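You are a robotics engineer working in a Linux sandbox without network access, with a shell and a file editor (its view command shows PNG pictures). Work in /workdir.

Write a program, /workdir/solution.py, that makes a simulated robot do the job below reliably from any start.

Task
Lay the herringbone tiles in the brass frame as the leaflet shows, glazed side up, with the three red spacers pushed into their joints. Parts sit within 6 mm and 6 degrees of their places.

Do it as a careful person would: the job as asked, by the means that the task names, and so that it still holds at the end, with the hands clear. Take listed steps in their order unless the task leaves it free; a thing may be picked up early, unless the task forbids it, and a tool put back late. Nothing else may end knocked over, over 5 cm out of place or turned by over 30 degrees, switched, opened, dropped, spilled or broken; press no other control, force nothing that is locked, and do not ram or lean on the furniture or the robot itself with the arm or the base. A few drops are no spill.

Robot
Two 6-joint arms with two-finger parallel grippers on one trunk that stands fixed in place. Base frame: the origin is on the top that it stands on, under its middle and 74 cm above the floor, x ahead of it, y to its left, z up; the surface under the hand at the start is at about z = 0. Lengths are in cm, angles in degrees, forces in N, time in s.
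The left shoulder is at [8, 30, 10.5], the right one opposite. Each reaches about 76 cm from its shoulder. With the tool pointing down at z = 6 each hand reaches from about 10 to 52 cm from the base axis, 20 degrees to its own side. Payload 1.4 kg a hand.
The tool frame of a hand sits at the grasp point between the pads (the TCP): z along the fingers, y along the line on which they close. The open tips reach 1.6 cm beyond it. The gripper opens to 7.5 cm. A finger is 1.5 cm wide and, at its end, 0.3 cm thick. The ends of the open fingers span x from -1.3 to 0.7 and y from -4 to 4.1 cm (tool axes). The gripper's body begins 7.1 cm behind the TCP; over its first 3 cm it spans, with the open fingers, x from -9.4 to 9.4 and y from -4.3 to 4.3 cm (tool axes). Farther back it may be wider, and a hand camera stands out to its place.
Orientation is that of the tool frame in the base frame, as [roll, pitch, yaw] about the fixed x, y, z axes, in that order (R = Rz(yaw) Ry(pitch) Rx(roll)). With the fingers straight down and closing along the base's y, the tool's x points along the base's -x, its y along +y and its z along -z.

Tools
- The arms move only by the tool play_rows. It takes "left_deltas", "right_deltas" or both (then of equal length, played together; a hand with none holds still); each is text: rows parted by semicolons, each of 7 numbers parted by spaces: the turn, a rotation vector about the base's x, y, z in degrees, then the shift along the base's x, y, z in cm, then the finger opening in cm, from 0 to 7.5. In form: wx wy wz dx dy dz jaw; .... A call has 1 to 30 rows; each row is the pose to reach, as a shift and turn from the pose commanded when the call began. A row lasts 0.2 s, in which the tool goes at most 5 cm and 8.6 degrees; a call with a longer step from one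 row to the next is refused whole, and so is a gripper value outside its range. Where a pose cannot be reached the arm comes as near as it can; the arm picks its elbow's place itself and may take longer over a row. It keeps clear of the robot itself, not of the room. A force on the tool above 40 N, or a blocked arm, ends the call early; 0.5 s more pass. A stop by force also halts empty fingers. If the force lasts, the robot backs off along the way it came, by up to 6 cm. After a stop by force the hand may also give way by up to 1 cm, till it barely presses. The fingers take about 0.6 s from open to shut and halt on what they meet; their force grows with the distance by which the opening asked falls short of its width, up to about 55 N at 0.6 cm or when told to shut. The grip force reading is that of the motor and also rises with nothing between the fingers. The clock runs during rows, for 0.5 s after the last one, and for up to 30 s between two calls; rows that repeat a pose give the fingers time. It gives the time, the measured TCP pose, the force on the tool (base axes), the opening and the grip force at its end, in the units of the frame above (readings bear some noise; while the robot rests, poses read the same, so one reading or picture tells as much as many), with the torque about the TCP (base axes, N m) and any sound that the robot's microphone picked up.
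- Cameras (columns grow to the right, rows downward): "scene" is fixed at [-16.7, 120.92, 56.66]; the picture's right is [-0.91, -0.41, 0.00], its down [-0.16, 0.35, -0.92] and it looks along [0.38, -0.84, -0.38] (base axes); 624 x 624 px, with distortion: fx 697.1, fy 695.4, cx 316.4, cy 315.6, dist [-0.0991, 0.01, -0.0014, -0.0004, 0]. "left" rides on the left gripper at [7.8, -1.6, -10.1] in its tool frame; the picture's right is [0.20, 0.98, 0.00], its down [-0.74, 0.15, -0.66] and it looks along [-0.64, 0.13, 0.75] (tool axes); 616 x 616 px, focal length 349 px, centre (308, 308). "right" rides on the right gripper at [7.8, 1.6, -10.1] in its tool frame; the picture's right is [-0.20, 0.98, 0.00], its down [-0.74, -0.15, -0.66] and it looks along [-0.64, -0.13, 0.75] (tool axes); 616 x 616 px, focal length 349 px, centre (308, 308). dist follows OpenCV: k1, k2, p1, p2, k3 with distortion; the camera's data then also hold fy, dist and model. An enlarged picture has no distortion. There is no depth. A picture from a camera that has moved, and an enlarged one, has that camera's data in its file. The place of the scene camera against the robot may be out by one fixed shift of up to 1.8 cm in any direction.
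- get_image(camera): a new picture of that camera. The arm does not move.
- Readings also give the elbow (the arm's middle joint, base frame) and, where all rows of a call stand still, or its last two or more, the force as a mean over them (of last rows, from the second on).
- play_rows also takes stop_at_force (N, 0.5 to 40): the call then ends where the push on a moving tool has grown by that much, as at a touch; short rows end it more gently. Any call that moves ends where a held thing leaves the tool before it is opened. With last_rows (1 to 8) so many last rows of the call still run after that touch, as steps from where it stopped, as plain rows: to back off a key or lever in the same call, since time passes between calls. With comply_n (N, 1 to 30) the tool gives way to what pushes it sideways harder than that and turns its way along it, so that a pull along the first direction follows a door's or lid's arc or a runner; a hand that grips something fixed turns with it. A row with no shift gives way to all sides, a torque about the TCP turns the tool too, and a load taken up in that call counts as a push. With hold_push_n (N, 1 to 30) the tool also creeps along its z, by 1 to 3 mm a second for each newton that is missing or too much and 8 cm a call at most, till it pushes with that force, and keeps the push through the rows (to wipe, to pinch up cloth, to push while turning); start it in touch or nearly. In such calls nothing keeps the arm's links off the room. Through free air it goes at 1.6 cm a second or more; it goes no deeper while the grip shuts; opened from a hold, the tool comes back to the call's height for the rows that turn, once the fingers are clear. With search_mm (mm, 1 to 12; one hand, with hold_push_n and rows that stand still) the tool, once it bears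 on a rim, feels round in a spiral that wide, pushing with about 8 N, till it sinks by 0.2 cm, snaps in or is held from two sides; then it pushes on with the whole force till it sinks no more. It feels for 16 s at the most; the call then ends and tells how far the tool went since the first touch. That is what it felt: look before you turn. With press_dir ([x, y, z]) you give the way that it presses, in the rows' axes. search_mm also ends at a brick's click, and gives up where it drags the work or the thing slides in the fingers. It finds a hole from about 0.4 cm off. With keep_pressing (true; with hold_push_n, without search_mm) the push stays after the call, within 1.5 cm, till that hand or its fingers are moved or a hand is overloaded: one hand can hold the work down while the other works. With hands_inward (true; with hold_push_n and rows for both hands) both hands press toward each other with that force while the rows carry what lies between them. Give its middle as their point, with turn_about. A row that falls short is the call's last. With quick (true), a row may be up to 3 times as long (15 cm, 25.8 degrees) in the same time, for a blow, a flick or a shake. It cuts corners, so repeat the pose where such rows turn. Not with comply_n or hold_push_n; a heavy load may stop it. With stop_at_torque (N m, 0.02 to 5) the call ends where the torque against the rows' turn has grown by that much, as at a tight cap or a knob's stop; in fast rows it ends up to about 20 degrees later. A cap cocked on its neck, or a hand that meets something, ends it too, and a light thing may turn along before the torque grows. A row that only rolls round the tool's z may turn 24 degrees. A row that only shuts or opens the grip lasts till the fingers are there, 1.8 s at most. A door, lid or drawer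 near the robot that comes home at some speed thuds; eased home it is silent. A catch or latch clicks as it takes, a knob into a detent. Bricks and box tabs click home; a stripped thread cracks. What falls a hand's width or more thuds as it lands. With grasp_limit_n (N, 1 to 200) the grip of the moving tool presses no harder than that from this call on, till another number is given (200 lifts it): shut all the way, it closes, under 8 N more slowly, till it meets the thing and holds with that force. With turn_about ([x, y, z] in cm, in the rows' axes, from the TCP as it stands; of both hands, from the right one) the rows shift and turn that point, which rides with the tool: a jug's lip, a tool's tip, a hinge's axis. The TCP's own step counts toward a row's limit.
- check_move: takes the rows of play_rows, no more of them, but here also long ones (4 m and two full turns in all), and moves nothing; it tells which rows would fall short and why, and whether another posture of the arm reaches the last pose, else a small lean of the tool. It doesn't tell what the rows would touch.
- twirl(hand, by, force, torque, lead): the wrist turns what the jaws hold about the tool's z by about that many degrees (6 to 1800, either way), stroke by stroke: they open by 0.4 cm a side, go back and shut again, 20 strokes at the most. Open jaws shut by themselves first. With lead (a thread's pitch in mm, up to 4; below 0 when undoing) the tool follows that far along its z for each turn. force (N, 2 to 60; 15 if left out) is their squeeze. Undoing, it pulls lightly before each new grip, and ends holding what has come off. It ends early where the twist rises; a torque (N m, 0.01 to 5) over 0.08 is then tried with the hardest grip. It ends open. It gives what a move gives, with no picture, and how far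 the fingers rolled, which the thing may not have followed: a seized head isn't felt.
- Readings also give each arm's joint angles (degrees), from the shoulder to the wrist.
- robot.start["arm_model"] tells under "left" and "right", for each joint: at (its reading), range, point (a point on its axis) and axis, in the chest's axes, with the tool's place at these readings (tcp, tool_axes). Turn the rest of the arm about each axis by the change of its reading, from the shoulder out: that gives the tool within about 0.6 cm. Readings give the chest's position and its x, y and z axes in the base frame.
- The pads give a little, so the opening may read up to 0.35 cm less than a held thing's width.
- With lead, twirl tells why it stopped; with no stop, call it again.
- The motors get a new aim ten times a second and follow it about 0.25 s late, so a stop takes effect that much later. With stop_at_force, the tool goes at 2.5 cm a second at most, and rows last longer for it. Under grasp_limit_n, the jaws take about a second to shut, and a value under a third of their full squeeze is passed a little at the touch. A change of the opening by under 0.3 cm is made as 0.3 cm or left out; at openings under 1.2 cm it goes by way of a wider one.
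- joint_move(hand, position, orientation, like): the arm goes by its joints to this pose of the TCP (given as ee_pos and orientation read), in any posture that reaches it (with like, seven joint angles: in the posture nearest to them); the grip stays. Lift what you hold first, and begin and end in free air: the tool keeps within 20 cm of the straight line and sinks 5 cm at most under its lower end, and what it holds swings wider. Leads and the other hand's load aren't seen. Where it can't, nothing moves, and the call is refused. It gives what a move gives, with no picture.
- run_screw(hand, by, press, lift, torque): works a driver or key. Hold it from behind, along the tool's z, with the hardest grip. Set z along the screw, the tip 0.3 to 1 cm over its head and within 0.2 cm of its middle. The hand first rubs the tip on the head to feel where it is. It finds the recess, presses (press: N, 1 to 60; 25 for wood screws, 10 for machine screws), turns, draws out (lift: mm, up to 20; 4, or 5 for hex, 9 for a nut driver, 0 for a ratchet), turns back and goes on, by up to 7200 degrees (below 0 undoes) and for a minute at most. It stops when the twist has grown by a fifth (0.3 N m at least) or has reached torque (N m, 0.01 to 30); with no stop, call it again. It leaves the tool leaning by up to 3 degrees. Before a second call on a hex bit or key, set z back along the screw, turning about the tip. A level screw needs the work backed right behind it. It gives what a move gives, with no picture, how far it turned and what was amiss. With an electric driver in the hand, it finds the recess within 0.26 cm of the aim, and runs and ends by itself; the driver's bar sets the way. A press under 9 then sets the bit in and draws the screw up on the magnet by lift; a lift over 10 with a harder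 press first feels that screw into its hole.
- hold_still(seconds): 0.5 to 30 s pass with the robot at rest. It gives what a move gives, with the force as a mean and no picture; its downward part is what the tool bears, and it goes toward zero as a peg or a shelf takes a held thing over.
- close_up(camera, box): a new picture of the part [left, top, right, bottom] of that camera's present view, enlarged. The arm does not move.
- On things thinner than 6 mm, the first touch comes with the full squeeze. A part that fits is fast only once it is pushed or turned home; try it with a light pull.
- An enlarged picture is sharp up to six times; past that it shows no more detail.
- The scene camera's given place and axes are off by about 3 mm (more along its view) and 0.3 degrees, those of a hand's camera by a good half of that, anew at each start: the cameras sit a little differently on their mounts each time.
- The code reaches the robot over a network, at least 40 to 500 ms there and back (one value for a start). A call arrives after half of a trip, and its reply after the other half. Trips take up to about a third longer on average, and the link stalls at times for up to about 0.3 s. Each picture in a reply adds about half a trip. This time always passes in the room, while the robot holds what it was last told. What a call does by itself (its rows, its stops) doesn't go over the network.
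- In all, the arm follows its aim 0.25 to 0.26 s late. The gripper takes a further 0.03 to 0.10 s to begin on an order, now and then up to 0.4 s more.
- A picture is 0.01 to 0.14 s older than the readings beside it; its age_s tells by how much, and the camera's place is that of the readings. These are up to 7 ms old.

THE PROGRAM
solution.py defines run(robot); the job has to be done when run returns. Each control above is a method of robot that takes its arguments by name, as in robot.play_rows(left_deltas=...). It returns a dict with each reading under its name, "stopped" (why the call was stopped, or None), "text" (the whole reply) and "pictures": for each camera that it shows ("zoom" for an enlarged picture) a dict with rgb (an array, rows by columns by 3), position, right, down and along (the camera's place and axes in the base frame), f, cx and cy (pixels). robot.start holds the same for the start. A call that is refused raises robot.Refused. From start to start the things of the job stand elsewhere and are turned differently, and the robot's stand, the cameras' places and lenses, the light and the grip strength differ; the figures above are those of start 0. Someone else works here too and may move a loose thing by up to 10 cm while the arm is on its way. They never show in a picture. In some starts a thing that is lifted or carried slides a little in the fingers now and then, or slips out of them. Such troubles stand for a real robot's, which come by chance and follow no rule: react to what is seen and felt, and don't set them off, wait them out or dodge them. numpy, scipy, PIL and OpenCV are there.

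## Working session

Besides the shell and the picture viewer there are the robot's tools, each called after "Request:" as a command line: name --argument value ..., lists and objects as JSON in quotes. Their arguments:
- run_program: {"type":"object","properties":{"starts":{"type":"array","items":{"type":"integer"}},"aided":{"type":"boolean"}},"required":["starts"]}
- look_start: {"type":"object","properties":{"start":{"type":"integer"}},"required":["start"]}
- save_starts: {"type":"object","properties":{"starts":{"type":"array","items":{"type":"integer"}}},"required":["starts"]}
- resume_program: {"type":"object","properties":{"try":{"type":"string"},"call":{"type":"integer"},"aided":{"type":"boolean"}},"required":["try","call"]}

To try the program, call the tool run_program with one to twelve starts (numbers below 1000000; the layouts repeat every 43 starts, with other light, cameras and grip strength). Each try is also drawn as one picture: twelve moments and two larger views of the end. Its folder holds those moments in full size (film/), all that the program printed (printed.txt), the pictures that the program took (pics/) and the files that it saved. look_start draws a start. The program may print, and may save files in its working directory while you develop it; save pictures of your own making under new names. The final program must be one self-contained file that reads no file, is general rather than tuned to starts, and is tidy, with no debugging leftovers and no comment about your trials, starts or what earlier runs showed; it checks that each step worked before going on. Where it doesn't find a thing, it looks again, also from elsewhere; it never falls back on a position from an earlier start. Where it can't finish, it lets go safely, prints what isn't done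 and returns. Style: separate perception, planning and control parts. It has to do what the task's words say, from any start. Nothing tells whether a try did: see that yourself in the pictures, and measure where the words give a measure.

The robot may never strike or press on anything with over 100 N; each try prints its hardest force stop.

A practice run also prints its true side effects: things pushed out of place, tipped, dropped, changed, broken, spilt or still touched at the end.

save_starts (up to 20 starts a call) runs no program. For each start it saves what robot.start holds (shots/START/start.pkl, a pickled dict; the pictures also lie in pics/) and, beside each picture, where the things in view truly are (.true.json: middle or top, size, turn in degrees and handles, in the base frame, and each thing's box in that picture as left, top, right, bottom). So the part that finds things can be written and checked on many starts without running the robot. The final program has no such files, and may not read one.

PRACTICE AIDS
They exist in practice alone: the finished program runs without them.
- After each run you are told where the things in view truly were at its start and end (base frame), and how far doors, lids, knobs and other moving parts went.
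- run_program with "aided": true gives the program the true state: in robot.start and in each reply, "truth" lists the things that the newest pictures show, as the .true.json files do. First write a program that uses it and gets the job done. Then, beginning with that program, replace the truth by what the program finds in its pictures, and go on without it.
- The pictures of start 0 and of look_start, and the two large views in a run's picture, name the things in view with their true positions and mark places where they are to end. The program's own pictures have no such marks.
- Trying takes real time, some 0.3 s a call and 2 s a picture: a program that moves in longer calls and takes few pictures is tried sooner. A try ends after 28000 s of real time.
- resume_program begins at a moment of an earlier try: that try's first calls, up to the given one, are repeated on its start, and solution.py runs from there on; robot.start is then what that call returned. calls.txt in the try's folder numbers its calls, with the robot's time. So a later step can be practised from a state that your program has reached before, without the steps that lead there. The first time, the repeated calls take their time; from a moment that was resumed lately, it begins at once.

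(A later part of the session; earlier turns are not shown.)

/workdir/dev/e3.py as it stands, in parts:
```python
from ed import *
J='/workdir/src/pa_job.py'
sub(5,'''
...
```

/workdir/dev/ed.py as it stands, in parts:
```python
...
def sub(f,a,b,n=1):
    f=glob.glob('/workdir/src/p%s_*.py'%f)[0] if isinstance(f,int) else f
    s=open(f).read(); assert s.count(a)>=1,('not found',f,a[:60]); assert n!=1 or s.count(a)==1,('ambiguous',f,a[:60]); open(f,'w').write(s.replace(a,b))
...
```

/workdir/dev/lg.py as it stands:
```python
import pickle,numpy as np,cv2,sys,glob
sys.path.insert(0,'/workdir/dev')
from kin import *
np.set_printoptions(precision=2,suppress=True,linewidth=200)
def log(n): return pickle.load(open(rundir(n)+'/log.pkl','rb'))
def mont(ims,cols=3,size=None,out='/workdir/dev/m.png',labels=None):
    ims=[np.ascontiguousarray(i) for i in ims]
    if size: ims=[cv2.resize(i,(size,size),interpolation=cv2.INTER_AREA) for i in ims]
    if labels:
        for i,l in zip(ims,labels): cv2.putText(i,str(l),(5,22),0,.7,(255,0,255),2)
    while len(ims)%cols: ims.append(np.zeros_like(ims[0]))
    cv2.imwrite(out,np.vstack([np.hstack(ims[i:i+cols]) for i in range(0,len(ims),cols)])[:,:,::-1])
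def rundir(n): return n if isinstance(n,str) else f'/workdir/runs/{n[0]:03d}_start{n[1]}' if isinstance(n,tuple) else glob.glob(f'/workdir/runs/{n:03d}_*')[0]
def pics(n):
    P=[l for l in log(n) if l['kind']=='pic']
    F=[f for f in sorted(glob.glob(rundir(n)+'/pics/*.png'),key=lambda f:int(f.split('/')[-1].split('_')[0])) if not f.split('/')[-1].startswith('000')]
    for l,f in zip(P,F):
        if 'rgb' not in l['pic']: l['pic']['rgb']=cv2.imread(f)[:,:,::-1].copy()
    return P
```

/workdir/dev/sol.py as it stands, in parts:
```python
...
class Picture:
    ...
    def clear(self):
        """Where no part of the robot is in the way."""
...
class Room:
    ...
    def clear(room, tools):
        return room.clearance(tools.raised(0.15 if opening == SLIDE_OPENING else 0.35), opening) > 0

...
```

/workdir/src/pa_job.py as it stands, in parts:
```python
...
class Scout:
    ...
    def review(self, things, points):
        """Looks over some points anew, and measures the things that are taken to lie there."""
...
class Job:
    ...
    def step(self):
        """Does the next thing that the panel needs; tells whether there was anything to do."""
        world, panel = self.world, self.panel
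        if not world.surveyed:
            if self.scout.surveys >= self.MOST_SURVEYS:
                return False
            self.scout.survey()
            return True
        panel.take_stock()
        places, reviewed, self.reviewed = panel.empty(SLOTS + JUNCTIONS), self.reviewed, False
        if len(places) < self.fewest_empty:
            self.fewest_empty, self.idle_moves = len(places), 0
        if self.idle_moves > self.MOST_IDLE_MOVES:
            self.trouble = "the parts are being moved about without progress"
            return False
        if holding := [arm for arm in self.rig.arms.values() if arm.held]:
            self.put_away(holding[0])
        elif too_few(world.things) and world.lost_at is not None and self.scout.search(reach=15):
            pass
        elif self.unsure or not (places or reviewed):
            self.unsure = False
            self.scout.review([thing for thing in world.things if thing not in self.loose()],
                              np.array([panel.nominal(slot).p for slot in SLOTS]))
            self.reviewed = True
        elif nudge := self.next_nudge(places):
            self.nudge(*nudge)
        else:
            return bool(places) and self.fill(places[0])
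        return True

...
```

```bash
cd /workdir/dev; python score.py 26 | cut -c1-200; grep -h "PLACED\|NUDGE\|nudged" ../runs/026_start19/notes.txt | cut -c1-170
```

```text
026_start19 t=1270 calls 1111 pics 353 nudges 13 staged 2 fetch 0 search 0 pecks 3
    OK   tiles 10 (max 0.27 cm 1.0 deg) spacers 3 (max 0.41 cm 1.0 deg tilt 0 z [3. 3. 3.])
026_start21 t=1168 calls 890 pics 220 nudges 3 staged 7 fetch 0 search 0 pecks 3
    OK   tiles 10 (max 0.25 cm 1.0 deg) spacers 3 (max 0.22 cm 2.0 deg tilt 0 z [3. 3. 3.])
      [642 p147] the fingers met something on their way down to the spacer
026_start22 t=1038 calls 750 pics 193 nudges 1 staged 5 fetch 1 search 0 pecks 3
    OK   tiles 10 (max 0.21 cm 1.0 deg) spacers 3 (max 0.14 cm 1.0 deg tilt 0 z [3. 3. 3.])
      [587 p146] the spacer doesn't show where it was
026_start23 t=983 calls 879 pics 240 nudges 9 staged 2 fetch 0 search 0 pecks 3
    OK   tiles 10 (max 0.21 cm 2.0 deg) spacers 3 (max 0.10 cm 1.0 deg tilt 0 z [3. 3. 3.])
      [114 p39] the square teal tile doesn't show where it was
026_start24 t=1205 calls 793 pics 208 nudges 1 staged 3 fetch 0 search 2 pecks 3
    OK   tiles 10 (max 0.16 cm 2.0 deg) spacers 3 (max 0.14 cm 1.0 deg tilt 0 z [3. 3. 3.])
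      [229 p62] the long teal tile doesn't show where it was
      [591 p151] the fingers met something on their way down to the spacer
      [611 p155] the fingers met something on their way down to the spacer
      [658 p165] the fingers met something on their way down to the spacer
      [712 p177] the spacer doesn't show between the fingers
026_start25 t=1034 calls 881 pics 228 nudges 1 staged 6 fetch 0 search 0 pecks 11
    OK   tiles 10 (max 0.18 cm 2.0 deg) spacers 3 (max 0.14 cm 1.0 deg tilt 0 z [3. 3. 3.])
[125 p40] PLACED square teal tile [-0.05  0.03  0.    0.01 -0.1  -0.34]
[159 p48] PLACED square white tile [-0.04 -0.21  0.    0.   -0.08 -0.31]
[199 p56] PLACED square teal tile [-0.04 -0.16 -0.    0.01 -0.07 -0.06]
[236 p64] PLACED long white tile [ 0.01  0.01  0.01  0.02 -0.1  -0.83]
[274 p72] PLACED long teal tile [ 0.12  0.15  0.01 -0.11  0.01  0.82]
[311 p80] PLACED long white tile [ 0.04 -0.29  0.01 -0.02 -0.12  0.24]
[311 p80] NUDGE long white tile [ 0.04 -0.29  0.01 -0.02 -0.12  0.24] [-0.07  0.27 -0.01  0.02  0.12 -0.26] 0.0
[351 p95] nudged [ 0.02  0.16  0.   -0.04 -0.15  1.45]
[390 p104] PLACED long teal tile [-0.    0.14  0.   -0.15  0.04 -0.74]
[426 p112] PLACED long white tile [-0.   -0.12  0.01 -0.04 -0.17  0.7 ]
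[496 p130] PLACED long teal tile [ 0.1  -0.02  0.   -0.18  0.06 -0.31]
[496 p130] NUDGE long white tile [ 0.02  0.16  0.02 -0.07 -0.24  1.47] [-0.04 -0.16 -0.02  0.07  0.25 -1.36] 0.0
[533 p145] nudged [-0.05  0.1   0.   -0.08 -0.19  1.46]
[570 p153] PLACED square white tile [-0.03 -0.09  0.01 -0.07 -0.21 -0.16]
[615 p163] PLACED spacer [ 0.07  0.08 -0.06 -0.15 -0.3  -1.01]
[615 p163] NUDGE long white tile [-0.07 -0.01  0.04 -0.12 -0.21 -0.06] [ 0.    0.1  -0.04  0.12  0.21 -0.99] 0.4666666666666667
[652 p178] nudged [-0.03 -0.03  0.01 -0.06 -0.24 -0.05]
[652 p178] NUDGE long white tile [-0.03 -0.03  0.01 -0.06 -0.24 -0.05] [-0.02  0.1  -0.01  0.07  0.23 -1.03] 0.4666666666666667
[688 p193] nudged [-0.01 -0.01  0.   -0.06 -0.25  0.06]
[688 p193] NUDGE long white tile [-0.01 -0.01  0.   -0.06 -0.25  0.06] [-0.03  0.09 -0.    0.06  0.25 -1.09] 0.7166666666666667
[726 p208] nudged [-0.    0.08  0.   -0.06 -0.25  0.12]
[726 p208] NUDGE long white tile [-0.    0.08  0.   -0.06 -0.25  0.12] [-0.04  0.07 -0.    0.06  0.25 -1.22] 1.0666666666666667
[752 p217] nudged [ 0.02  0.1   0.01 -0.07 -0.24 -0.07]
[752 p217] NUDGE long teal tile [ 0.26  0.13  0.04 -0.28  0.02  1.16] [ 0.1  -0.21 -0.04  0.01  0.28 -0.55] 0.4666666666666667
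[790 p232] nudged [ 0.06  0.11  0.   -0.24  0.07  1.01]
[790 p232] NUDGE long teal tile [ 0.06  0.11  0.   -0.24  0.07  1.01] [ 0.09 -0.1  -0.    0.07  0.24  0.06] 0.4666666666666667
[828 p247] nudged [ 0.05  0.1   0.   -0.24  0.07  0.99]
[828 p247] NUDGE long teal tile [ 0.05  0.1   0.   -0.24  0.07  0.99] [ 0.07 -0.07 -0.    0.07  0.24  0.09] 0.4666666666666667
[866 p262] nudged [ 0.07  0.09  0.   -0.25  0.07  0.85]
[910 p274] PLACED spacer [-0.13  0.04  0.    0.18 -0.37 -0.95]
[910 p274] NUDGE long teal tile [-0.08  0.11  0.03 -0.26  0.09 -0.7 ] [ 0.09  0.01 -0.03  0.09  0.26  0.5 ] 0.49821297158288835
[947 p289] nudged [-0.06  0.13  0.01 -0.23  0.07 -0.89]
[947 p289] NUDGE long teal tile [-0.06  0.13  0.01 -0.23  0.07 -0.89] [ 0.16  0.03 -0.01  0.07  0.23  0.69] 0.4954155670415818
[983 p304] nudged [-0.05  0.12  0.01 -0.22  0.07 -0.85]
[983 p304] NUDGE long teal tile [-0.05  0.12  0.01 -0.22  0.07 -0.85] [ 0.15  0.02 -0.01  0.07  0.22  0.72] 0.7145281680079416
[1021 p319] nudged [-0.05  0.1   0.01 -0.2   0.05 -0.87]
[1021 p319] NUDGE long teal tile [-0.05  0.1   0.01 -0.2   0.05 -0.87] [ 0.13  0.02 -0.01  0.05  0.2   0.71] 0.7263174294929249
[1057 p334] nudged [ 0.01  0.03  0.   -0.19  0.06 -0.65]
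[1094 p344] PLACED spacer [-0.13  0.11 -0.04 -0.19 -1.4   0.19]
```

```bash
cd /workdir/dev; awk '/^\[5[7-9][0-9] |^\[6[0-9][0-9] |^\[7[0-3][0-9] /' ../runs/026_start24/notes.txt | grep -v "insert:\|STEP" | cut -c1-170; echo; grep "insert: down -0.3\|insert: above\|PLACED spacer" ../runs/026_start25/notes.txt | awk '/down|PLACED/{print prev; print} {prev=$0}' | grep -v "^$" | uniq | cut -c1-140 | tail -22
```

```text
[577 p147] held True [-0.03 -0.04  2.51] [ -0.14   0.01 -29.7 ] residual [-0.03  0.02  0.01  0.09 -0.02 -0.07]
[582 p149] PLACED spacer [ 0.03 -0.1   0.02  0.01 -0.62 -0.48]
[587 p151] plan spacer [ 51.26 -22.51   1.28] 107 right 12.0 4.6 16.56 False [28.   -2.    1.45] 37.2
[591 p151] pick: first [-0.64 -0.08 -1.01] [-0.19  1.6  -0.08] [1.4 0.5 3.7]
[591 p151] pick: down [-0.64 -0.08 -1.01] [-0.19  1.6  -0.08] [1.4 0.5 3.7]
[591 p151] SETBACK the fingers met something on their way down to the spacer
[603 p155] plan spacer [ 51.28 -22.49   1.4 ] 108 right -15.0 4.6 16.53 False [ 12.   -58.     1.59] 37.3
[607 p155] pick: first [-0.29 -0.16 -0.58] [ 0.03  0.69 -0.12] [-0.3 -0.2  2.1]
[611 p155] pick: down [-0.37 -0.05 -0.51] [ 0.03  0.91 -0.07] [2.7 0.4 3.5]
[611 p155] SETBACK the fingers met something on their way down to the spacer
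[623 p159] plan spacer [ 51.28 -22.48   1.31] 108 right 22.0 4.6 16.75 False [28.   -2.    1.45] 37.4
[627 p159] pick: first [-0.25 -0.01 -0.3 ] [0.1  0.25 0.09] [-0.5  0.   0.7]
[631 p159] pick: down [ 0.01  0.05 -0.05] [ 0.1  -0.06  0.02] [-1.3 -1.2  0.7]
[632 p159] pick: shut [-0.01  0.1   0.01] [0.25 0.1  0.17] 2.64
[637 p161] held True [ 0.68 -0.05  0.49] [ -6.23 129.43 -18.57] residual [0. 0. 0. 0. 0. 0.]
[644 p163] STAGED spacer [28.28 -2.25  1.36] 108.1
[650 p165] plan spacer [28.08 -2.24  1.69] 109 left 68 3.4 2.36 False [14.   -4.    1.14] 9.0
[654 p165] pick: first [-0.17  0.13 -0.49] [0.22 0.02 0.02] [-0.6 -0.9  0.2]
[658 p165] pick: down [-0.18  0.16 -0.59] [ 0.76 -0.01 -0.28] [ 1.9 -1.1  4.7]
[658 p165] SETBACK the fingers met something on their way down to the spacer
[670 p169] plan spacer [28.21 -2.36  1.59] 109 left 90 3.4 3.29 False [14.   -4.    1.17] 11.5
[673 p169] pick: first [-0.05  0.03 -0.19] [ 0.33 -0.06 -0.04] [ 0.1 -0.2  1.2]
[677 p169] pick: down [ 0.01  0.08 -0.16] [ 0.2  -0.1   0.09] [ 1.5 -1.   2.6]
[678 p169] pick: shut [-0.05  0.05 -0.06] [0.1  0.15 0.02] 1.44
[684 p171] held True [1.22 0.01 1.28] [-61.    72.91 -60.86] residual [-0.02 -0.02 -0.04  0.    0.04 -0.03]
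[691 p173] STAGED spacer [14.25 -3.61  1.01] 39.63
[698 p175] plan spacer [14.25 -3.72  1.  ] 47 right 15 3.4 1.14 True [ 30.54 -30.1    2.36] 1.1
[702 p175] pick: first [ 0.09 -0.16 -0.1 ] [-0.02  0.16  0.09] [-0.4 -0.5  0.8]
[706 p175] pick: down [-0.08  0.   -0.07] [-0.22  0.13 -0.26] [-0.6 -0.6 -0.7]
[707 p175] pick: shut [-0.08  0.04 -0.09] [-0.11  0.32 -0.3 ] 1.44
[712 p177] held False [ 0.43 -0.05  2.35] [ -5.21  14.48 -39.33] residual [-0.06 -0.02  0.1  -0.24  0.21 -0.03]
[712 p177] SETBACK the spacer doesn't show between the fingers
[715 p179] held True [ 0.41 -0.03  2.27] [ -6.12  14.14 -41.06] residual [-0.06 -0.03  0.09 -0.24  0.18  0.07]
[718 p181] held True [ 0.39 -0.03  2.3 ] [ -6.2   14.55 -40.66] residual [0. 0. 0. 0. 0. 0.]
[725 p183] PUT AWAY spacer [27.97 -2.05  0.81] 0.21906317578250167

[627 p159] insert: above 0 0 [0.06 0.05 0.01] [ 0.02 -0.64  0.37]
[634 p159] insert: down -0.3 [ 0.02  0.01 -0.77] [-0.29  0.72 -0.05] [ 2.4  0.7 10.6] [-0.07  0.02 -1.67]
[644 p163] insert: above 0.14 0.14 [ 0.06 -0.01  0.06] [ 0.02 -0.45 -0.32]
[651 p163] insert: down -0.3 [-0.05 -0.07 -0.71] [-0.14  0.35  0.07] [ 1.8 -0.4  8.6] [-0.17 -0.05 -1.6 ]
[667 p169] insert: above -0.14 -0.14 [-0.01 -0.01  0.01] [-0.04 -0.23  0.24]
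[674 p169] insert: down -0.3 [-0.22 -0.09 -0.72] [-0.46  1.02  0.22] [ 0.  -1.1  7.9] [-0.47 -0.14 -1.57]
[684 p173] insert: above 0.14 -0.14 [ 0.01 -0.04  0.13] [-0.05 -0.06 -0.37]
[691 p173] insert: down -0.3 [ 0.04 -0.09 -0.74] [-0.2   0.44  0.02] [-1.2 -1.   8.7] [ 0.01 -0.02 -1.64]
[701 p177] insert: above -0.14 0.14 [0.05 0.   0.02] [-0.08 -0.25 -0.02]
[708 p177] insert: down -0.3 [ 0.    0.04 -0.01] [0.06 0.37 0.07] [1.  0.2 4. ] [-0.13  0.1  -0.81]
[718 p181] PLACED spacer [-0.15  0.04  0.04 -0.04 -0.55 -1.38]
[773 p197] insert: above 0 0 [-0.    0.08 -0.02] [0.06 0.35 1.32]
[778 p197] insert: down -0.3 [-0.14 -0.07 -0.74] [-0.22  0.48 -0.01] [-0.9 -0.1 12.7] [-0.3  -0.03 -1.61]
[788 p201] insert: above 0.14 0.14 [ 0.07  0.03 -0.03] [ 0.23 -0.15 -0.17]
[795 p201] insert: down -0.3 [-0.04  0.01 -0.72] [-0.06  0.26  0.33] [-2.3 -0.7 12.4] [-0.16  0.02 -1.61]
[804 p205] insert: above -0.14 -0.14 [ 0.04 -0.05  0.04] [ 0.26 -0.52  0.03]
[811 p205] insert: down -0.3 [-0.01 -0.04 -0.72] [-0.31  0.67  0.01] [-1.8 -0.4 13.2] [-0.08 -0.01 -1.62]
[821 p209] insert: above 0.14 -0.14 [ 0.03 -0.01 -0.02] [ 0.09 -0.04 -0.01]
[827 p209] insert: down -0.3 [ 0.07  0.04 -0.64] [0.   0.39 0.04] [ 0.1 -0.5 12.5] [ 0.07  0.06 -1.54]
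[837 p213] insert: above -0.14 0.14 [ 0.02  0.02 -0.  ] [ 0.35 -0.15  0.07]
[844 p213] insert: down -0.3 [-0.03 -0.06  0.01] [-0.19  0.05 -0.  ] [0.9 2.3 2.9] [-0.21 -0.04 -0.4 ]
[855 p217] PLACED spacer [-0.12  0.17  0.01  0.19 -0.22 -0.12]
```

```bash
cd /workdir/dev; cat > e6.py <<'E'
from ed import *
J='/workdir/src/pa_job.py'
sub(J,'''            self.unsure = False
            self.scout.review(''','''            self.unsure = False
            self.nudges.clear()
            self.scout.review(''')
E
python e6.py; ./build.sh dev
```

```text
(no output)
```

Request:
run_program --starts '[26,27,29,30,31,32]' --aided true

```text
start 26: the program ran to its end; ended at 1102 s after 766 calls; force stops 0; side effects: none; picture: runs/027_start26/film.png
truly, at the start (base frame, cm): long teal tile middle [13.7, 10.0, 0.6], turned -119.0 degrees; long teal tile middle [38.1, 31.0, 0.6], turned -64.0 degrees; long teal tile middle [27.8, 51.4, 0.6], turned 52.0 degrees; square teal tile middle [48.4, 46.5, 0.6], turned -83.0 degrees; square teal tile middle [58.3, 25.2, 0.6], turned 153.0 degrees; long white tile middle [13.2, -7.8, 0.6], turned -137.0 degrees; long white tile middle [25.4, -34.4, 0.6], turned -166.0 degrees; long white tile middle [41.2, -39.6, 0.6], turned -28.0 degrees; square white tile middle [33.5, -12.5, 0.6], turned -148.0 degrees; square white tile middle [48.5, -12.7, 0.6], turned -87.0 degrees; red tile spacer middle [55.7, 36.0, 1.4], turned -111.0 degrees; red tile spacer middle [33.6, 13.8, 2.7], turned -118.0 degrees; red tile spacer middle [36.4, 31.6, 2.5], turned 31.0 degrees; leaflet middle [65.1, -9.1, 13.3], turned -88.0 degrees; thinset carton middle [67.0, 51.0, 7.0], turned -82.0 degrees
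truly, at the end (base frame, cm): long teal tile middle [32.5, 4.8, 1.8], turned -90.0 degrees; long teal tile middle [27.4, 10.1, 1.8], turned -91.0 degrees; long teal tile middle [37.5, -0.2, 1.8], turned -90.0 degrees; square teal tile middle [42.6, 12.6, 1.8], turned -90.0 degrees; square teal tile middle [42.5, -2.7, 1.8], turned 90.0 degrees; long white tile middle [40.1, 7.5, 1.8], turned 0.0 degrees; long white tile middle [29.9, -2.8, 1.8], turned -180.0 degrees; long white tile middle [35.0, 12.7, 1.8], turned 0.0 degrees; square white tile middle [42.7, 2.5, 1.8], turned -90.0 degrees; square white tile middle [27.3, 2.4, 1.8], turned 0.0 degrees; red tile spacer middle [29.9, -0.2, 3.0], turned -4.0 degrees; red tile spacer middle [35.0, 4.9, 3.0], turned -90.0 degrees; red tile spacer middle [40.0, 10.1, 3.0], turned -1.0 degrees
Done: the ten tiles are laid and the three spacers are in their joints.
calls 766 pictures 214 cpu 87 setbacks 0 nudges 5

start 27: the program ran to its end; ended at 1051 s after 846 calls; force stops 0; side effects: none; picture: runs/027_start27/film.png
truly, at the start (base frame, cm): long teal tile middle [16.9, 10.5, 0.6], turned -164.0 degrees; long teal tile middle [29.5, 12.0, 0.6], turned -168.0 degrees; long teal tile middle [32.1, 24.9, 0.6], turned 62.0 degrees; square teal tile middle [53.6, 15.0, 0.6], turned 107.0 degrees; square teal tile middle [34.3, -7.6, 0.6], turned -21.0 degrees; long white tile middle [19.3, -44.4, 0.6], turned -130.0 degrees; long white tile middle [32.7, -56.0, 0.6], turned -13.0 degrees; long white tile middle [10.3, -59.5, 0.6], turned 7.0 degrees; square white tile middle [45.3, -63.9, 0.6], turned 47.0 degrees; square white tile middle [26.2, -65.4, 0.6], turned -20.0 degrees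; red tile spacer middle [18.6, 4.1, 1.4], turned -154.0 degrees; red tile spacer middle [43.0, 4.2, 1.2], turned 98.0 degrees; red tile spacer middle [37.6, -17.0, 2.7], turned -156.0 degrees; leaflet middle [61.9, -28.1, 13.3], turned -86.0 degrees; thinset carton middle [67.0, 21.0, 7.0], turned -82.0 degrees; toe kick clip middle [14.6, 59.9, 1.2], turned -84.0 degrees
truly, at the end (base frame, cm): long teal tile middle [37.6, -30.2, 1.8], turned -89.0 degrees; long teal tile middle [32.4, -24.9, 1.8], turned -91.0 degrees; long teal tile middle [27.3, -19.8, 1.8], turned -90.0 degrees; square teal tile middle [42.6, -32.7, 1.8], turned 91.0 degrees; square teal tile middle [42.8, -17.3, 1.8], turned -91.0 degrees; long white tile middle [40.1, -22.4, 1.8], turned -177.0 degrees; long white tile middle [30.0, -32.6, 1.8], turned 0.0 degrees; long white tile middle [35.1, -17.4, 1.8], turned 0.0 degrees; square white tile middle [27.2, -27.3, 1.8], turned -1.0 degrees; square white tile middle [42.6, -27.6, 1.8], turned -87.0 degrees; red tile spacer middle [34.9, -25.1, 3.0], turned -91.0 degrees; red tile spacer middle [29.8, -29.9, 3.0], turned -1.0 degrees; red tile spacer middle [40.2, -19.9, 3.0], turned 3.0 degrees; toe kick clip middle [5.1, 60.0, 1.2], turned -90.0 degrees
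Done: the ten tiles are laid and the three spacers are in their joints.
calls 846 pictures 235 cpu 97 setbacks 2 nudges 7

start 29: the program ran to its end; ended at 949 s after 762 calls; force stops 0; side effects: none; picture: runs/027_start29/film.png
truly, at the start (base frame, cm): long teal tile middle [35.8, 21.0, 0.6], turned 174.0 degrees; long teal tile middle [48.4, 44.3, 0.6], turned 68.0 degrees; long teal tile middle [16.3, 34.2, 0.6], turned 99.0 degrees; square teal tile middle [54.8, 22.4, 0.6], turned 88.0 degrees; square teal tile middle [23.4, 46.4, 0.6], turned 16.0 degrees; long white tile middle [20.8, -18.7, 0.6], turned -97.0 degrees; long white tile middle [34.9, -19.8, 0.6], turned -179.0 degrees; long white tile middle [31.5, -36.3, 0.6], turned -39.0 degrees; square white tile middle [38.4, -11.4, 0.6], turned -157.0 degrees; square white tile middle [43.8, -28.0, 0.6], turned 41.0 degrees; red tile spacer middle [53.2, 36.6, 1.4], turned 37.0 degrees; red tile spacer middle [42.2, 43.1, 1.2], turned -177.0 degrees; red tile spacer middle [42.1, 20.3, 1.4], turned -61.0 degrees; leaflet middle [61.7, -4.0, 13.3], turned -90.0 degrees; thinset carton middle [67.0, 51.0, 7.0], turned -82.0 degrees
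truly, at the end (base frame, cm): long teal tile middle [32.5, 5.0, 1.8], turned 90.0 degrees; long teal tile middle [37.5, -0.2, 1.8], turned -91.0 degrees; long teal tile middle [27.6, 10.1, 1.8], turned -90.0 degrees; square teal tile middle [42.5, -2.7, 1.8], turned -91.0 degrees; square teal tile middle [42.8, 12.6, 1.8], turned -90.0 degrees; long white tile middle [40.1, 7.5, 1.8], turned 0.0 degrees; long white tile middle [30.0, -2.7, 1.8], turned -180.0 degrees; long white tile middle [35.1, 12.7, 1.8], turned -179.0 degrees; square white tile middle [27.4, 2.4, 1.8], turned -89.0 degrees; square white tile middle [42.8, 2.4, 1.8], turned 90.0 degrees; red tile spacer middle [35.0, 5.0, 3.0], turned -90.0 degrees; red tile spacer middle [30.0, -0.1, 3.0], turned 0.0 degrees; red tile spacer middle [40.2, 10.0, 3.0], turned 0.0 degrees
Done: the ten tiles are laid and the three spacers are in their joints.
calls 762 pictures 188 cpu 80 setbacks 2 nudges 1

start 30: the program ran to its end; ended at 934 s after 759 calls; force stops 0; side effects: none; picture: runs/027_start30/film.png
truly, at the start (base frame, cm): long teal tile middle [37.9, 14.9, 0.6], turned 167.0 degrees; long teal tile middle [22.8, 16.1, 0.6], turned -105.0 degrees; long teal tile middle [18.9, 39.3, 0.6], turned -58.0 degrees; square teal tile middle [37.4, 32.9, 0.6], turned -78.0 degrees; square teal tile middle [36.8, 24.4, 0.6], turned 179.0 degrees; long white tile middle [43.9, -48.9, 0.6], turned -91.0 degrees; long white tile middle [8.7, -10.4, 0.6], turned 126.0 degrees; long white tile middle [26.4, -48.9, 0.6], turned 141.0 degrees; square white tile middle [23.8, -25.8, 0.6], turned -7.0 degrees; square white tile middle [31.9, -27.8, 0.6], turned -10.0 degrees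; red tile spacer middle [54.0, 29.6, 1.4], turned 136.0 degrees; red tile spacer middle [31.1, 23.3, 1.2], turned 46.0 degrees; leaflet middle [61.0, -19.7, 13.3], turned -88.0 degrees; thinset carton middle [67.0, 41.0, 7.0], turned -82.0 degrees
truly, at the end (base frame, cm): long teal tile middle [32.6, -4.9, 1.8], turned 90.0 degrees; long teal tile middle [37.6, -10.1, 1.8], turned -90.0 degrees; long teal tile middle [27.5, -0.1, 1.8], turned -89.0 degrees; square teal tile middle [42.6, -12.6, 1.8], turned 0.0 degrees; square teal tile middle [42.7, 2.6, 1.8], turned -91.0 degrees; long white tile middle [35.0, 2.8, 1.8], turned 0.0 degrees; long white tile middle [30.0, -12.6, 1.8], turned 1.0 degrees; long white tile middle [40.2, -2.4, 1.8], turned 179.0 degrees; square white tile middle [27.5, -7.6, 1.8], turned -89.0 degrees; square white tile middle [42.7, -7.5, 1.8], turned 0.0 degrees; red tile spacer middle [30.1, -10.1, 3.0], turned 1.0 degrees; red tile spacer middle [35.1, -5.0, 3.0], turned -91.0 degrees; toe kick clip middle [14.6, 79.9, 1.2], turned -84.0 degrees; toe kick clip middle [5.1, 80.0, 1.2], turned -90.0 degrees
Done: the ten tiles are laid and the three spacers are in their joints.
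calls 759 pictures 201 cpu 86 setbacks 0 nudges 5

start 31: the program ran to its end; ended at 1428 s after 871 calls; force stops 0; side effects: none; picture: runs/027_start31/film.png
truly, at the start (base frame, cm): long teal tile middle [33.9, 15.3, 0.6], turned 19.0 degrees; long teal tile middle [39.9, 32.3, 0.6], turned 78.0 degrees; long teal tile middle [24.1, 37.1, 0.6], turned -94.0 degrees; square teal tile middle [48.6, 36.9, 0.6], turned 63.0 degrees; square teal tile middle [65.0, 19.3, 0.6], turned 105.0 degrees; long white tile middle [27.0, -25.6, 0.6], turned 12.0 degrees; long white tile middle [29.2, -37.4, 0.6], turned 20.0 degrees; long white tile middle [16.1, -42.3, 0.6], turned 98.0 degrees; square white tile middle [43.7, -47.9, 0.6], turned 35.0 degrees; square white tile middle [42.6, -29.9, 0.6], turned 172.0 degrees; red tile spacer middle [47.3, -8.6, 2.7], turned -111.0 degrees; red tile spacer middle [29.5, 30.5, 1.2], turned 143.0 degrees; red tile spacer middle [34.0, 14.8, 2.5], turned -88.0 degrees; leaflet middle [63.5, -12.5, 13.3], turned -88.0 degrees; thinset carton middle [67.0, 41.0, 7.0], turned -82.0 degrees
truly, at the end (base frame, cm): long teal tile middle [27.4, 0.1, 1.8], turned -89.0 degrees; long teal tile middle [37.6, -10.0, 1.8], turned -90.0 degrees; long teal tile middle [32.5, -5.0, 1.8], turned 90.0 degrees; square teal tile middle [42.8, 2.7, 1.8], turned 89.0 degrees; square teal tile middle [42.7, -12.6, 1.8], turned 90.0 degrees; long white tile middle [35.1, 2.7, 1.8], turned 0.0 degrees; long white tile middle [40.2, -2.4, 1.8], turned 0.0 degrees; long white tile middle [30.0, -12.7, 1.8], turned -180.0 degrees; square white tile middle [27.3, -7.6, 1.8], turned 91.0 degrees; square white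 tile middle [42.8, -7.4, 1.8], turned -179.0 degrees; red tile spacer middle [40.2, 0.2, 3.0], turned 0.0 degrees; red tile spacer middle [29.9, -10.1, 3.0], turned 1.0 degrees; red tile spacer middle [35.1, -5.0, 3.0], turned -90.0 degrees
Done: the ten tiles are laid and the three spacers are in their joints.
calls 871 pictures 232 cpu 121 setbacks 3 nudges 4

start 32: the program ran to its end; ended at 928 s after 815 calls; force stops 0; side effects: none; picture: runs/027_start32/film.png
truly, at the start (base frame, cm): long teal tile middle [16.0, 1.5, 0.6], turned -137.0 degrees; long teal tile middle [29.2, -6.0, 0.6], turned -21.0 degrees; long teal tile middle [31.7, 19.7, 0.6], turned -38.0 degrees; square teal tile middle [41.0, -0.8, 0.6], turned 153.0 degrees; square teal tile middle [18.3, -18.7, 0.6], turned 70.0 degrees; long white tile middle [24.6, -43.5, 0.6], turned -124.0 degrees; long white tile middle [37.2, -46.6, 0.6], turned -1.0 degrees; long white tile middle [24.7, -68.6, 0.6], turned -163.0 degrees; square white tile middle [47.7, -43.7, 0.6], turned 59.0 degrees; square white tile middle [40.7, -57.1, 0.6], turned -160.0 degrees; red tile spacer middle [31.4, 20.8, 2.5], turned 92.0 degrees; red tile spacer middle [54.7, 2.0, 1.2], turned -139.0 degrees; red tile spacer middle [54.2, -3.9, 1.2], turned -126.0 degrees; leaflet middle [63.8, -37.9, 13.3], turned -91.0 degrees; thinset carton middle [67.0, 21.0, 7.0], turned -82.0 degrees; toe kick clip middle [14.6, 59.9, 1.2], turned -84.0 degrees
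truly, at the end (base frame, cm): long teal tile middle [37.6, -30.2, 1.8], turned 91.0 degrees; long teal tile middle [32.3, -25.0, 1.8], turned -88.0 degrees; long teal tile middle [27.3, -19.9, 1.8], turned -90.0 degrees; square teal tile middle [42.6, -32.6, 1.8], turned 90.0 degrees; square teal tile middle [42.8, -17.3, 1.8], turned 91.0 degrees; long white tile middle [35.1, -17.4, 1.8], turned -180.0 degrees; long white tile middle [40.1, -22.4, 1.8], turned 0.0 degrees; long white tile middle [30.1, -32.7, 1.8], turned 1.0 degrees; square white tile middle [42.8, -27.5, 1.8], turned 90.0 degrees; square white tile middle [27.4, -27.5, 1.8], turned -92.0 degrees; red tile spacer middle [40.2, -19.9, 3.0], turned 1.0 degrees; red tile spacer middle [30.0, -30.1, 3.0], turned 1.0 degrees; red tile spacer middle [34.9, -25.0, 3.0], turned -89.0 degrees; toe kick clip middle [14.6, 59.9, 1.2], turned -84.0 degrees; toe kick clip middle [5.1, 60.0, 1.2], turned -90.0 degrees
Done: the ten tiles are laid and the three spacers are in their joints.
calls 815 pictures 236 cpu 108 setbacks 0 nudges 5
```

```bash
cd /workdir/dev && OMP_NUM_THREADS=1 python score.py 27 2>&1 | tail -40; ls /workdir/runs/027_start30 /workdir/runs/027_start30/film
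```

```text
027_start26 t=1102 calls 766 pics 214 nudges 5 staged 2 fetch 0 search 0 pecks 3
    OK   tiles 10 (max 0.21 cm 1.0 deg) spacers 3 (max 0.10 cm 4.0 deg tilt 0 z [3. 3. 3.])
027_start27 t=1051 calls 846 pics 235 nudges 7 staged 3 fetch 0 search 4 pecks 5
    OK   tiles 10 (max 0.29 cm 3.0 deg) spacers 3 (max 0.22 cm 3.0 deg tilt 0 z [3. 3. 3.])
      [245 p61] the right arm stopped (stopped in row 14 (right hand): the held thing left the tool; the commanded pose is now the measured one)
      [286 p72] the long white tile doesn't show where it was
027_start29 t=949 calls 762 pics 188 nudges 1 staged 2 fetch 2 search 0 pecks 3
    OK   tiles 10 (max 0.25 cm 1.0 deg) spacers 3 (max 0.14 cm 0.0 deg tilt 0 z [3. 3. 3.])
      [146 p41] the fingers met something on their way down to the square teal tile
      [150 p41] the left arm stopped (left hand out of reach, approached as far as the arm can)
027_start30 t=934 calls 759 pics 201 nudges 5 staged 3 fetch 0 search 0 pecks 3
    OK   tiles 10 (max 0.25 cm 1.0 deg) spacers 3 (max 0.20 cm 1.0 deg tilt 0 z [3. 3. 3.])
027_start31 t=1428 calls 871 pics 232 nudges 4 staged 6 fetch 1 search 1 pecks 3
    OK   tiles 10 (max 0.21 cm 1.0 deg) spacers 3 (max 0.14 cm 1.0 deg tilt 0 z [3. 3. 3.])
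      [58 p24] the fingers met something on their way down to the spacer
      [198 p51] the right arm stopped (stopped in row 4 (right hand): the held thing left the tool; the commanded pose is now the measured one)
      [200 p51] the square teal tile has slipped in the fingers
027_start32 t=928 calls 815 pics 236 nudges 5 staged 4 fetch 0 search 0 pecks 3
    OK   tiles 10 (max 0.21 cm 2.0 deg) spacers 3 (max 0.10 cm 1.0 deg tilt 0 z [3. 3. 3.])
/workdir/runs/027_start30:
calls.txt
film
film.png
log.pkl
notes.txt
pics
printed.txt
snaps.pkl
solution.py

/workdir/runs/027_start30/film:
00_0s.png
01_37s.png
02_95s.png
03_119s.png
04_166s.png
05_240s.png
06_333s.png
07_459s.png
08_630s.png
09_737s.png
10_865s.png
11_934s.png
```

View /workdir/runs/027_start30/film.png

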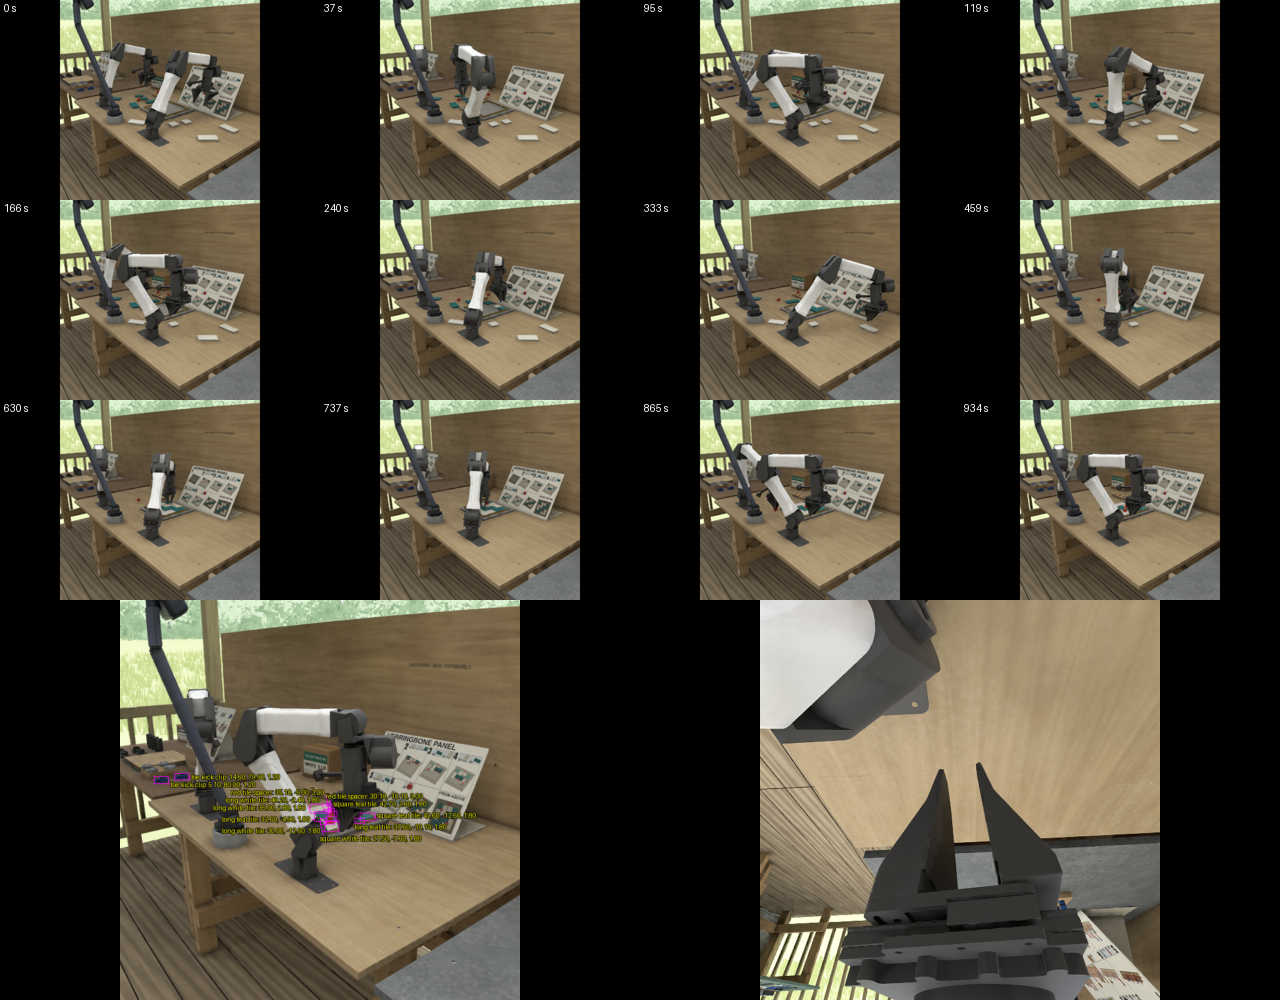

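Request:
run_program --starts '[33,34,35,37]' --aided true

```text
start 33: the program ran to its end; ended at 1076 s after 831 calls; force stops 0; side effects: none; picture: runs/028_start33/film.png
truly, at the start (base frame, cm): long teal tile middle [17.4, 10.5, 0.6], turned 152.0 degrees; long teal tile middle [37.6, 20.5, 0.6], turned -17.0 degrees; long teal tile middle [16.5, 39.2, 0.6], turned 106.0 degrees; square teal tile middle [33.7, 36.9, 0.6], turned -174.0 degrees; square teal tile middle [49.9, 34.5, 0.6], turned 98.0 degrees; long white tile middle [29.1, -24.1, 0.6], turned 159.0 degrees; long white tile middle [27.6, -37.0, 0.6], turned -161.0 degrees; long white tile middle [42.4, -51.1, 0.6], turned -78.0 degrees; square white tile middle [30.6, -48.1, 0.6], turned -161.0 degrees; square white tile middle [12.8, -48.8, 0.6], turned 105.0 degrees; red tile spacer middle [36.8, 12.4, 1.2], turned 34.0 degrees; red tile spacer middle [37.2, 24.2, 1.2], turned -14.0 degrees; leaflet middle [62.3, -14.8, 13.3], turned -85.0 degrees; thinset carton middle [67.0, 41.0, 7.0], turned -82.0 degrees
truly, at the end (base frame, cm): long teal tile middle [32.6, -5.1, 1.8], turned 91.0 degrees; long teal tile middle [27.4, 0.0, 1.8], turned -89.0 degrees; long teal tile middle [37.6, -10.2, 1.8], turned -91.0 degrees; square teal tile middle [42.7, 2.5, 1.8], turned 180.0 degrees; square teal tile middle [42.5, -12.7, 1.8], turned 90.0 degrees; long white tile middle [35.0, 2.5, 1.8], turned 180.0 degrees; long white tile middle [40.2, -2.6, 1.8], turned 180.0 degrees; long white tile middle [30.0, -12.7, 1.8], turned 0.0 degrees; square white tile middle [42.8, -7.6, 1.8], turned -91.0 degrees; square white tile middle [27.5, -7.7, 1.8], turned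 -180.0 degrees; red tile spacer middle [35.1, -5.1, 3.0], turned -89.0 degrees; red tile spacer middle [30.1, -10.2, 3.0], turned 0.0 degrees; red tile spacer middle [40.1, 0.0, 3.0], turned 0.0 degrees; toe kick clip middle [14.6, 79.9, 1.2], turned -84.0 degrees; toe kick clip middle [5.1, 80.0, 1.2], turned -90.0 degrees
Done: the ten tiles are laid and the three spacers are in their joints.
calls 831 pictures 214 cpu 108 setbacks 1 nudges 7

start 34: the program ran to its end; ended at 1653 s after 1307 calls; force stops 0; side effects: none; picture: runs/028_start34/film.png
truly, at the start (base frame, cm): long teal tile middle [30.9, 15.5, 0.6], turned 112.0 degrees; long teal tile middle [11.1, 6.6, 0.6], turned -96.0 degrees; long teal tile middle [42.3, 39.6, 0.6], turned -140.0 degrees; square teal tile middle [42.9, 27.8, 0.6], turned 78.0 degrees; long white tile middle [20.6, -42.4, 0.6], turned -102.0 degrees; long white tile middle [41.3, -25.7, 0.6], turned 75.0 degrees; long white tile middle [40.6, -50.2, 0.6], turned 164.0 degrees; square white tile middle [16.9, -4.5, 0.6], turned -115.0 degrees; square white tile middle [37.7, -39.2, 0.6], turned 69.0 degrees; red tile spacer middle [20.5, 34.6, 1.4], turned -76.0 degrees; red tile spacer middle [36.7, -2.1, 2.7], turned 4.0 degrees; red tile spacer middle [19.8, 2.4, 1.2], turned 32.0 degrees; leaflet middle [64.6, -17.7, 13.3], turned -91.0 degrees; thinset carton middle [67.0, 41.0, 7.0], turned -82.0 degrees
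truly, at the end (base frame, cm): long teal tile middle [32.5, -4.9, 1.8], turned 90.0 degrees; long teal tile middle [37.7, -10.2, 1.8], turned -89.0 degrees; long teal tile middle [27.3, 0.1, 1.8], turned 89.0 degrees; square teal tile middle [42.6, 2.6, 1.8], turned 91.0 degrees; square teal tile middle [42.7, -12.4, 1.8], turned 90.0 degrees; long white tile middle [34.9, 2.6, 1.8], turned 0.0 degrees; long white tile middle [40.2, -2.5, 1.8], turned 1.0 degrees; long white tile middle [30.1, -12.6, 1.8], turned 179.0 degrees; square white tile middle [42.8, -7.5, 1.8], turned 180.0 degrees; square white tile middle [27.4, -7.5, 1.8], turned 90.0 degrees; red tile spacer middle [30.0, -10.0, 3.0], turned 0.0 degrees; red tile spacer middle [40.1, 0.0, 3.0], turned 1.0 degrees; red tile spacer middle [35.1, -5.1, 3.0], turned -90.0 degrees; toe kick clip middle [14.6, 79.9, 1.2], turned -84.0 degrees; toe kick clip middle [5.1, 80.0, 1.2], turned -90.0 degrees
Done: the ten tiles are laid and the three spacers are in their joints.
calls 1307 pictures 344 cpu 160 setbacks 6 nudges 7

start 35: the program ran to its end; ended at 804 s after 568 calls; force stops 0; side effects: none; picture: runs/028_start35/film.png
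truly, at the start (base frame, cm): long teal tile middle [13.8, 9.7, 0.6], turned 142.0 degrees; long teal tile middle [19.6, 38.4, 0.6], turned -157.0 degrees; long teal tile middle [45.5, 35.0, 0.6], turned -124.0 degrees; square teal tile middle [35.9, 23.5, 0.6], turned 119.0 degrees; square teal tile middle [32.2, 35.6, 0.6], turned 88.0 degrees; long white tile middle [11.5, -14.1, 0.6], turned 101.0 degrees; long white tile middle [31.4, -24.7, 0.6], turned 65.0 degrees; long white tile middle [48.5, -44.2, 0.6], turned -60.0 degrees; square white tile middle [45.5, -26.5, 0.6], turned 115.0 degrees; square white tile middle [37.2, -42.9, 0.6], turned -151.0 degrees; red tile spacer middle [51.5, 33.2, 1.4], turned -156.0 degrees; red tile spacer middle [23.6, 29.7, 1.2], turned 163.0 degrees; red tile spacer middle [33.9, 28.7, 1.5], turned 29.0 degrees; thinset carton middle [67.0, 41.0, 7.0], turned -82.0 degrees; leaflet middle [63.9, -9.2, 13.3], turned -94.0 degrees
truly, at the end (base frame, cm): long teal tile middle [37.6, -10.0, 1.8], turned 90.0 degrees; long teal tile middle [27.3, 0.0, 1.8], turned 90.0 degrees; long teal tile middle [32.5, -5.1, 1.8], turned 90.0 degrees; square teal tile middle [42.6, -12.6, 1.8], turned 1.0 degrees; square teal tile middle [42.8, 2.6, 1.8], turned 0.0 degrees; long white tile middle [30.0, -12.7, 1.8], turned -1.0 degrees; long white tile middle [40.2, -2.4, 1.8], turned 0.0 degrees; long white tile middle [35.1, 2.6, 1.8], turned 0.0 degrees; square white tile middle [42.7, -7.6, 1.8], turned 90.0 degrees; square white tile middle [27.4, -7.6, 1.8], turned -91.0 degrees; red tile spacer middle [29.9, -10.1, 3.0], turned 0.0 degrees; red tile spacer middle [35.1, -4.9, 3.0], turned -91.0 degrees; red tile spacer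 middle [40.3, 0.1, 3.0], turned 0.0 degrees; toe kick clip middle [14.6, 79.9, 1.2], turned -84.0 degrees; toe kick clip middle [5.1, 80.0, 1.2], turned -90.0 degrees
Done: the ten tiles are laid and the three spacers are in their joints.
calls 568 pictures 146 cpu 63 setbacks 1 nudges 0

start 37: the program ran to its end; ended at 1056 s after 792 calls; force stops 0; side effects: none; picture: runs/028_start37/film.png
truly, at the start (base frame, cm): long teal tile middle [20.7, 23.8, 0.6], turned -44.0 degrees; long teal tile middle [15.0, 49.8, 0.6], turned -165.0 degrees; long teal tile middle [46.3, 53.3, 0.6], turned -7.0 degrees; square teal tile middle [36.1, 34.1, 0.6], turned -42.0 degrees; square teal tile middle [27.1, 37.0, 0.6], turned -2.0 degrees; long white tile middle [18.1, -31.2, 0.6], turned 7.0 degrees; long white tile middle [40.7, -32.2, 0.6], turned 171.0 degrees; long white tile middle [32.5, -13.1, 0.6], turned -7.0 degrees; square white tile middle [8.3, -7.3, 0.6], turned 30.0 degrees; square white tile middle [47.6, -18.3, 0.6], turned 17.0 degrees; red tile spacer middle [54.2, 29.6, 1.4], turned 17.0 degrees; red tile spacer middle [33.3, 13.7, 2.7], turned -5.0 degrees; red tile spacer middle [53.5, 14.6, 1.2], turned 91.0 degrees; leaflet middle [64.0, -9.2, 13.3], turned -88.0 degrees; thinset carton middle [67.0, 51.0, 7.0], turned -82.0 degrees
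truly, at the end (base frame, cm): long teal tile middle [32.5, 5.1, 1.8], turned -90.0 degrees; long teal tile middle [27.4, 10.0, 1.8], turned 90.0 degrees; long teal tile middle [37.6, -0.3, 1.8], turned -90.0 degrees; square teal tile middle [42.8, 12.6, 1.8], turned -90.0 degrees; square teal tile middle [42.6, -2.6, 1.8], turned -90.0 degrees; long white tile middle [30.0, -2.7, 1.8], turned 178.0 degrees; long white tile middle [35.0, 12.7, 1.8], turned -180.0 degrees; long white tile middle [40.2, 7.4, 1.8], turned 0.0 degrees; square white tile middle [27.5, 2.4, 1.8], turned 0.0 degrees; square white tile middle [42.8, 2.4, 1.8], turned 0.0 degrees; red tile spacer middle [35.1, 4.8, 3.0], turned -91.0 degrees; red tile spacer middle [40.2, 10.0, 3.0], turned -1.0 degrees; red tile spacer middle [30.0, -0.1, 3.0], turned 1.0 degrees
Done: the ten tiles are laid and the three spacers are in their joints.
calls 792 pictures 215 cpu 108 setbacks 1 nudges 3
```

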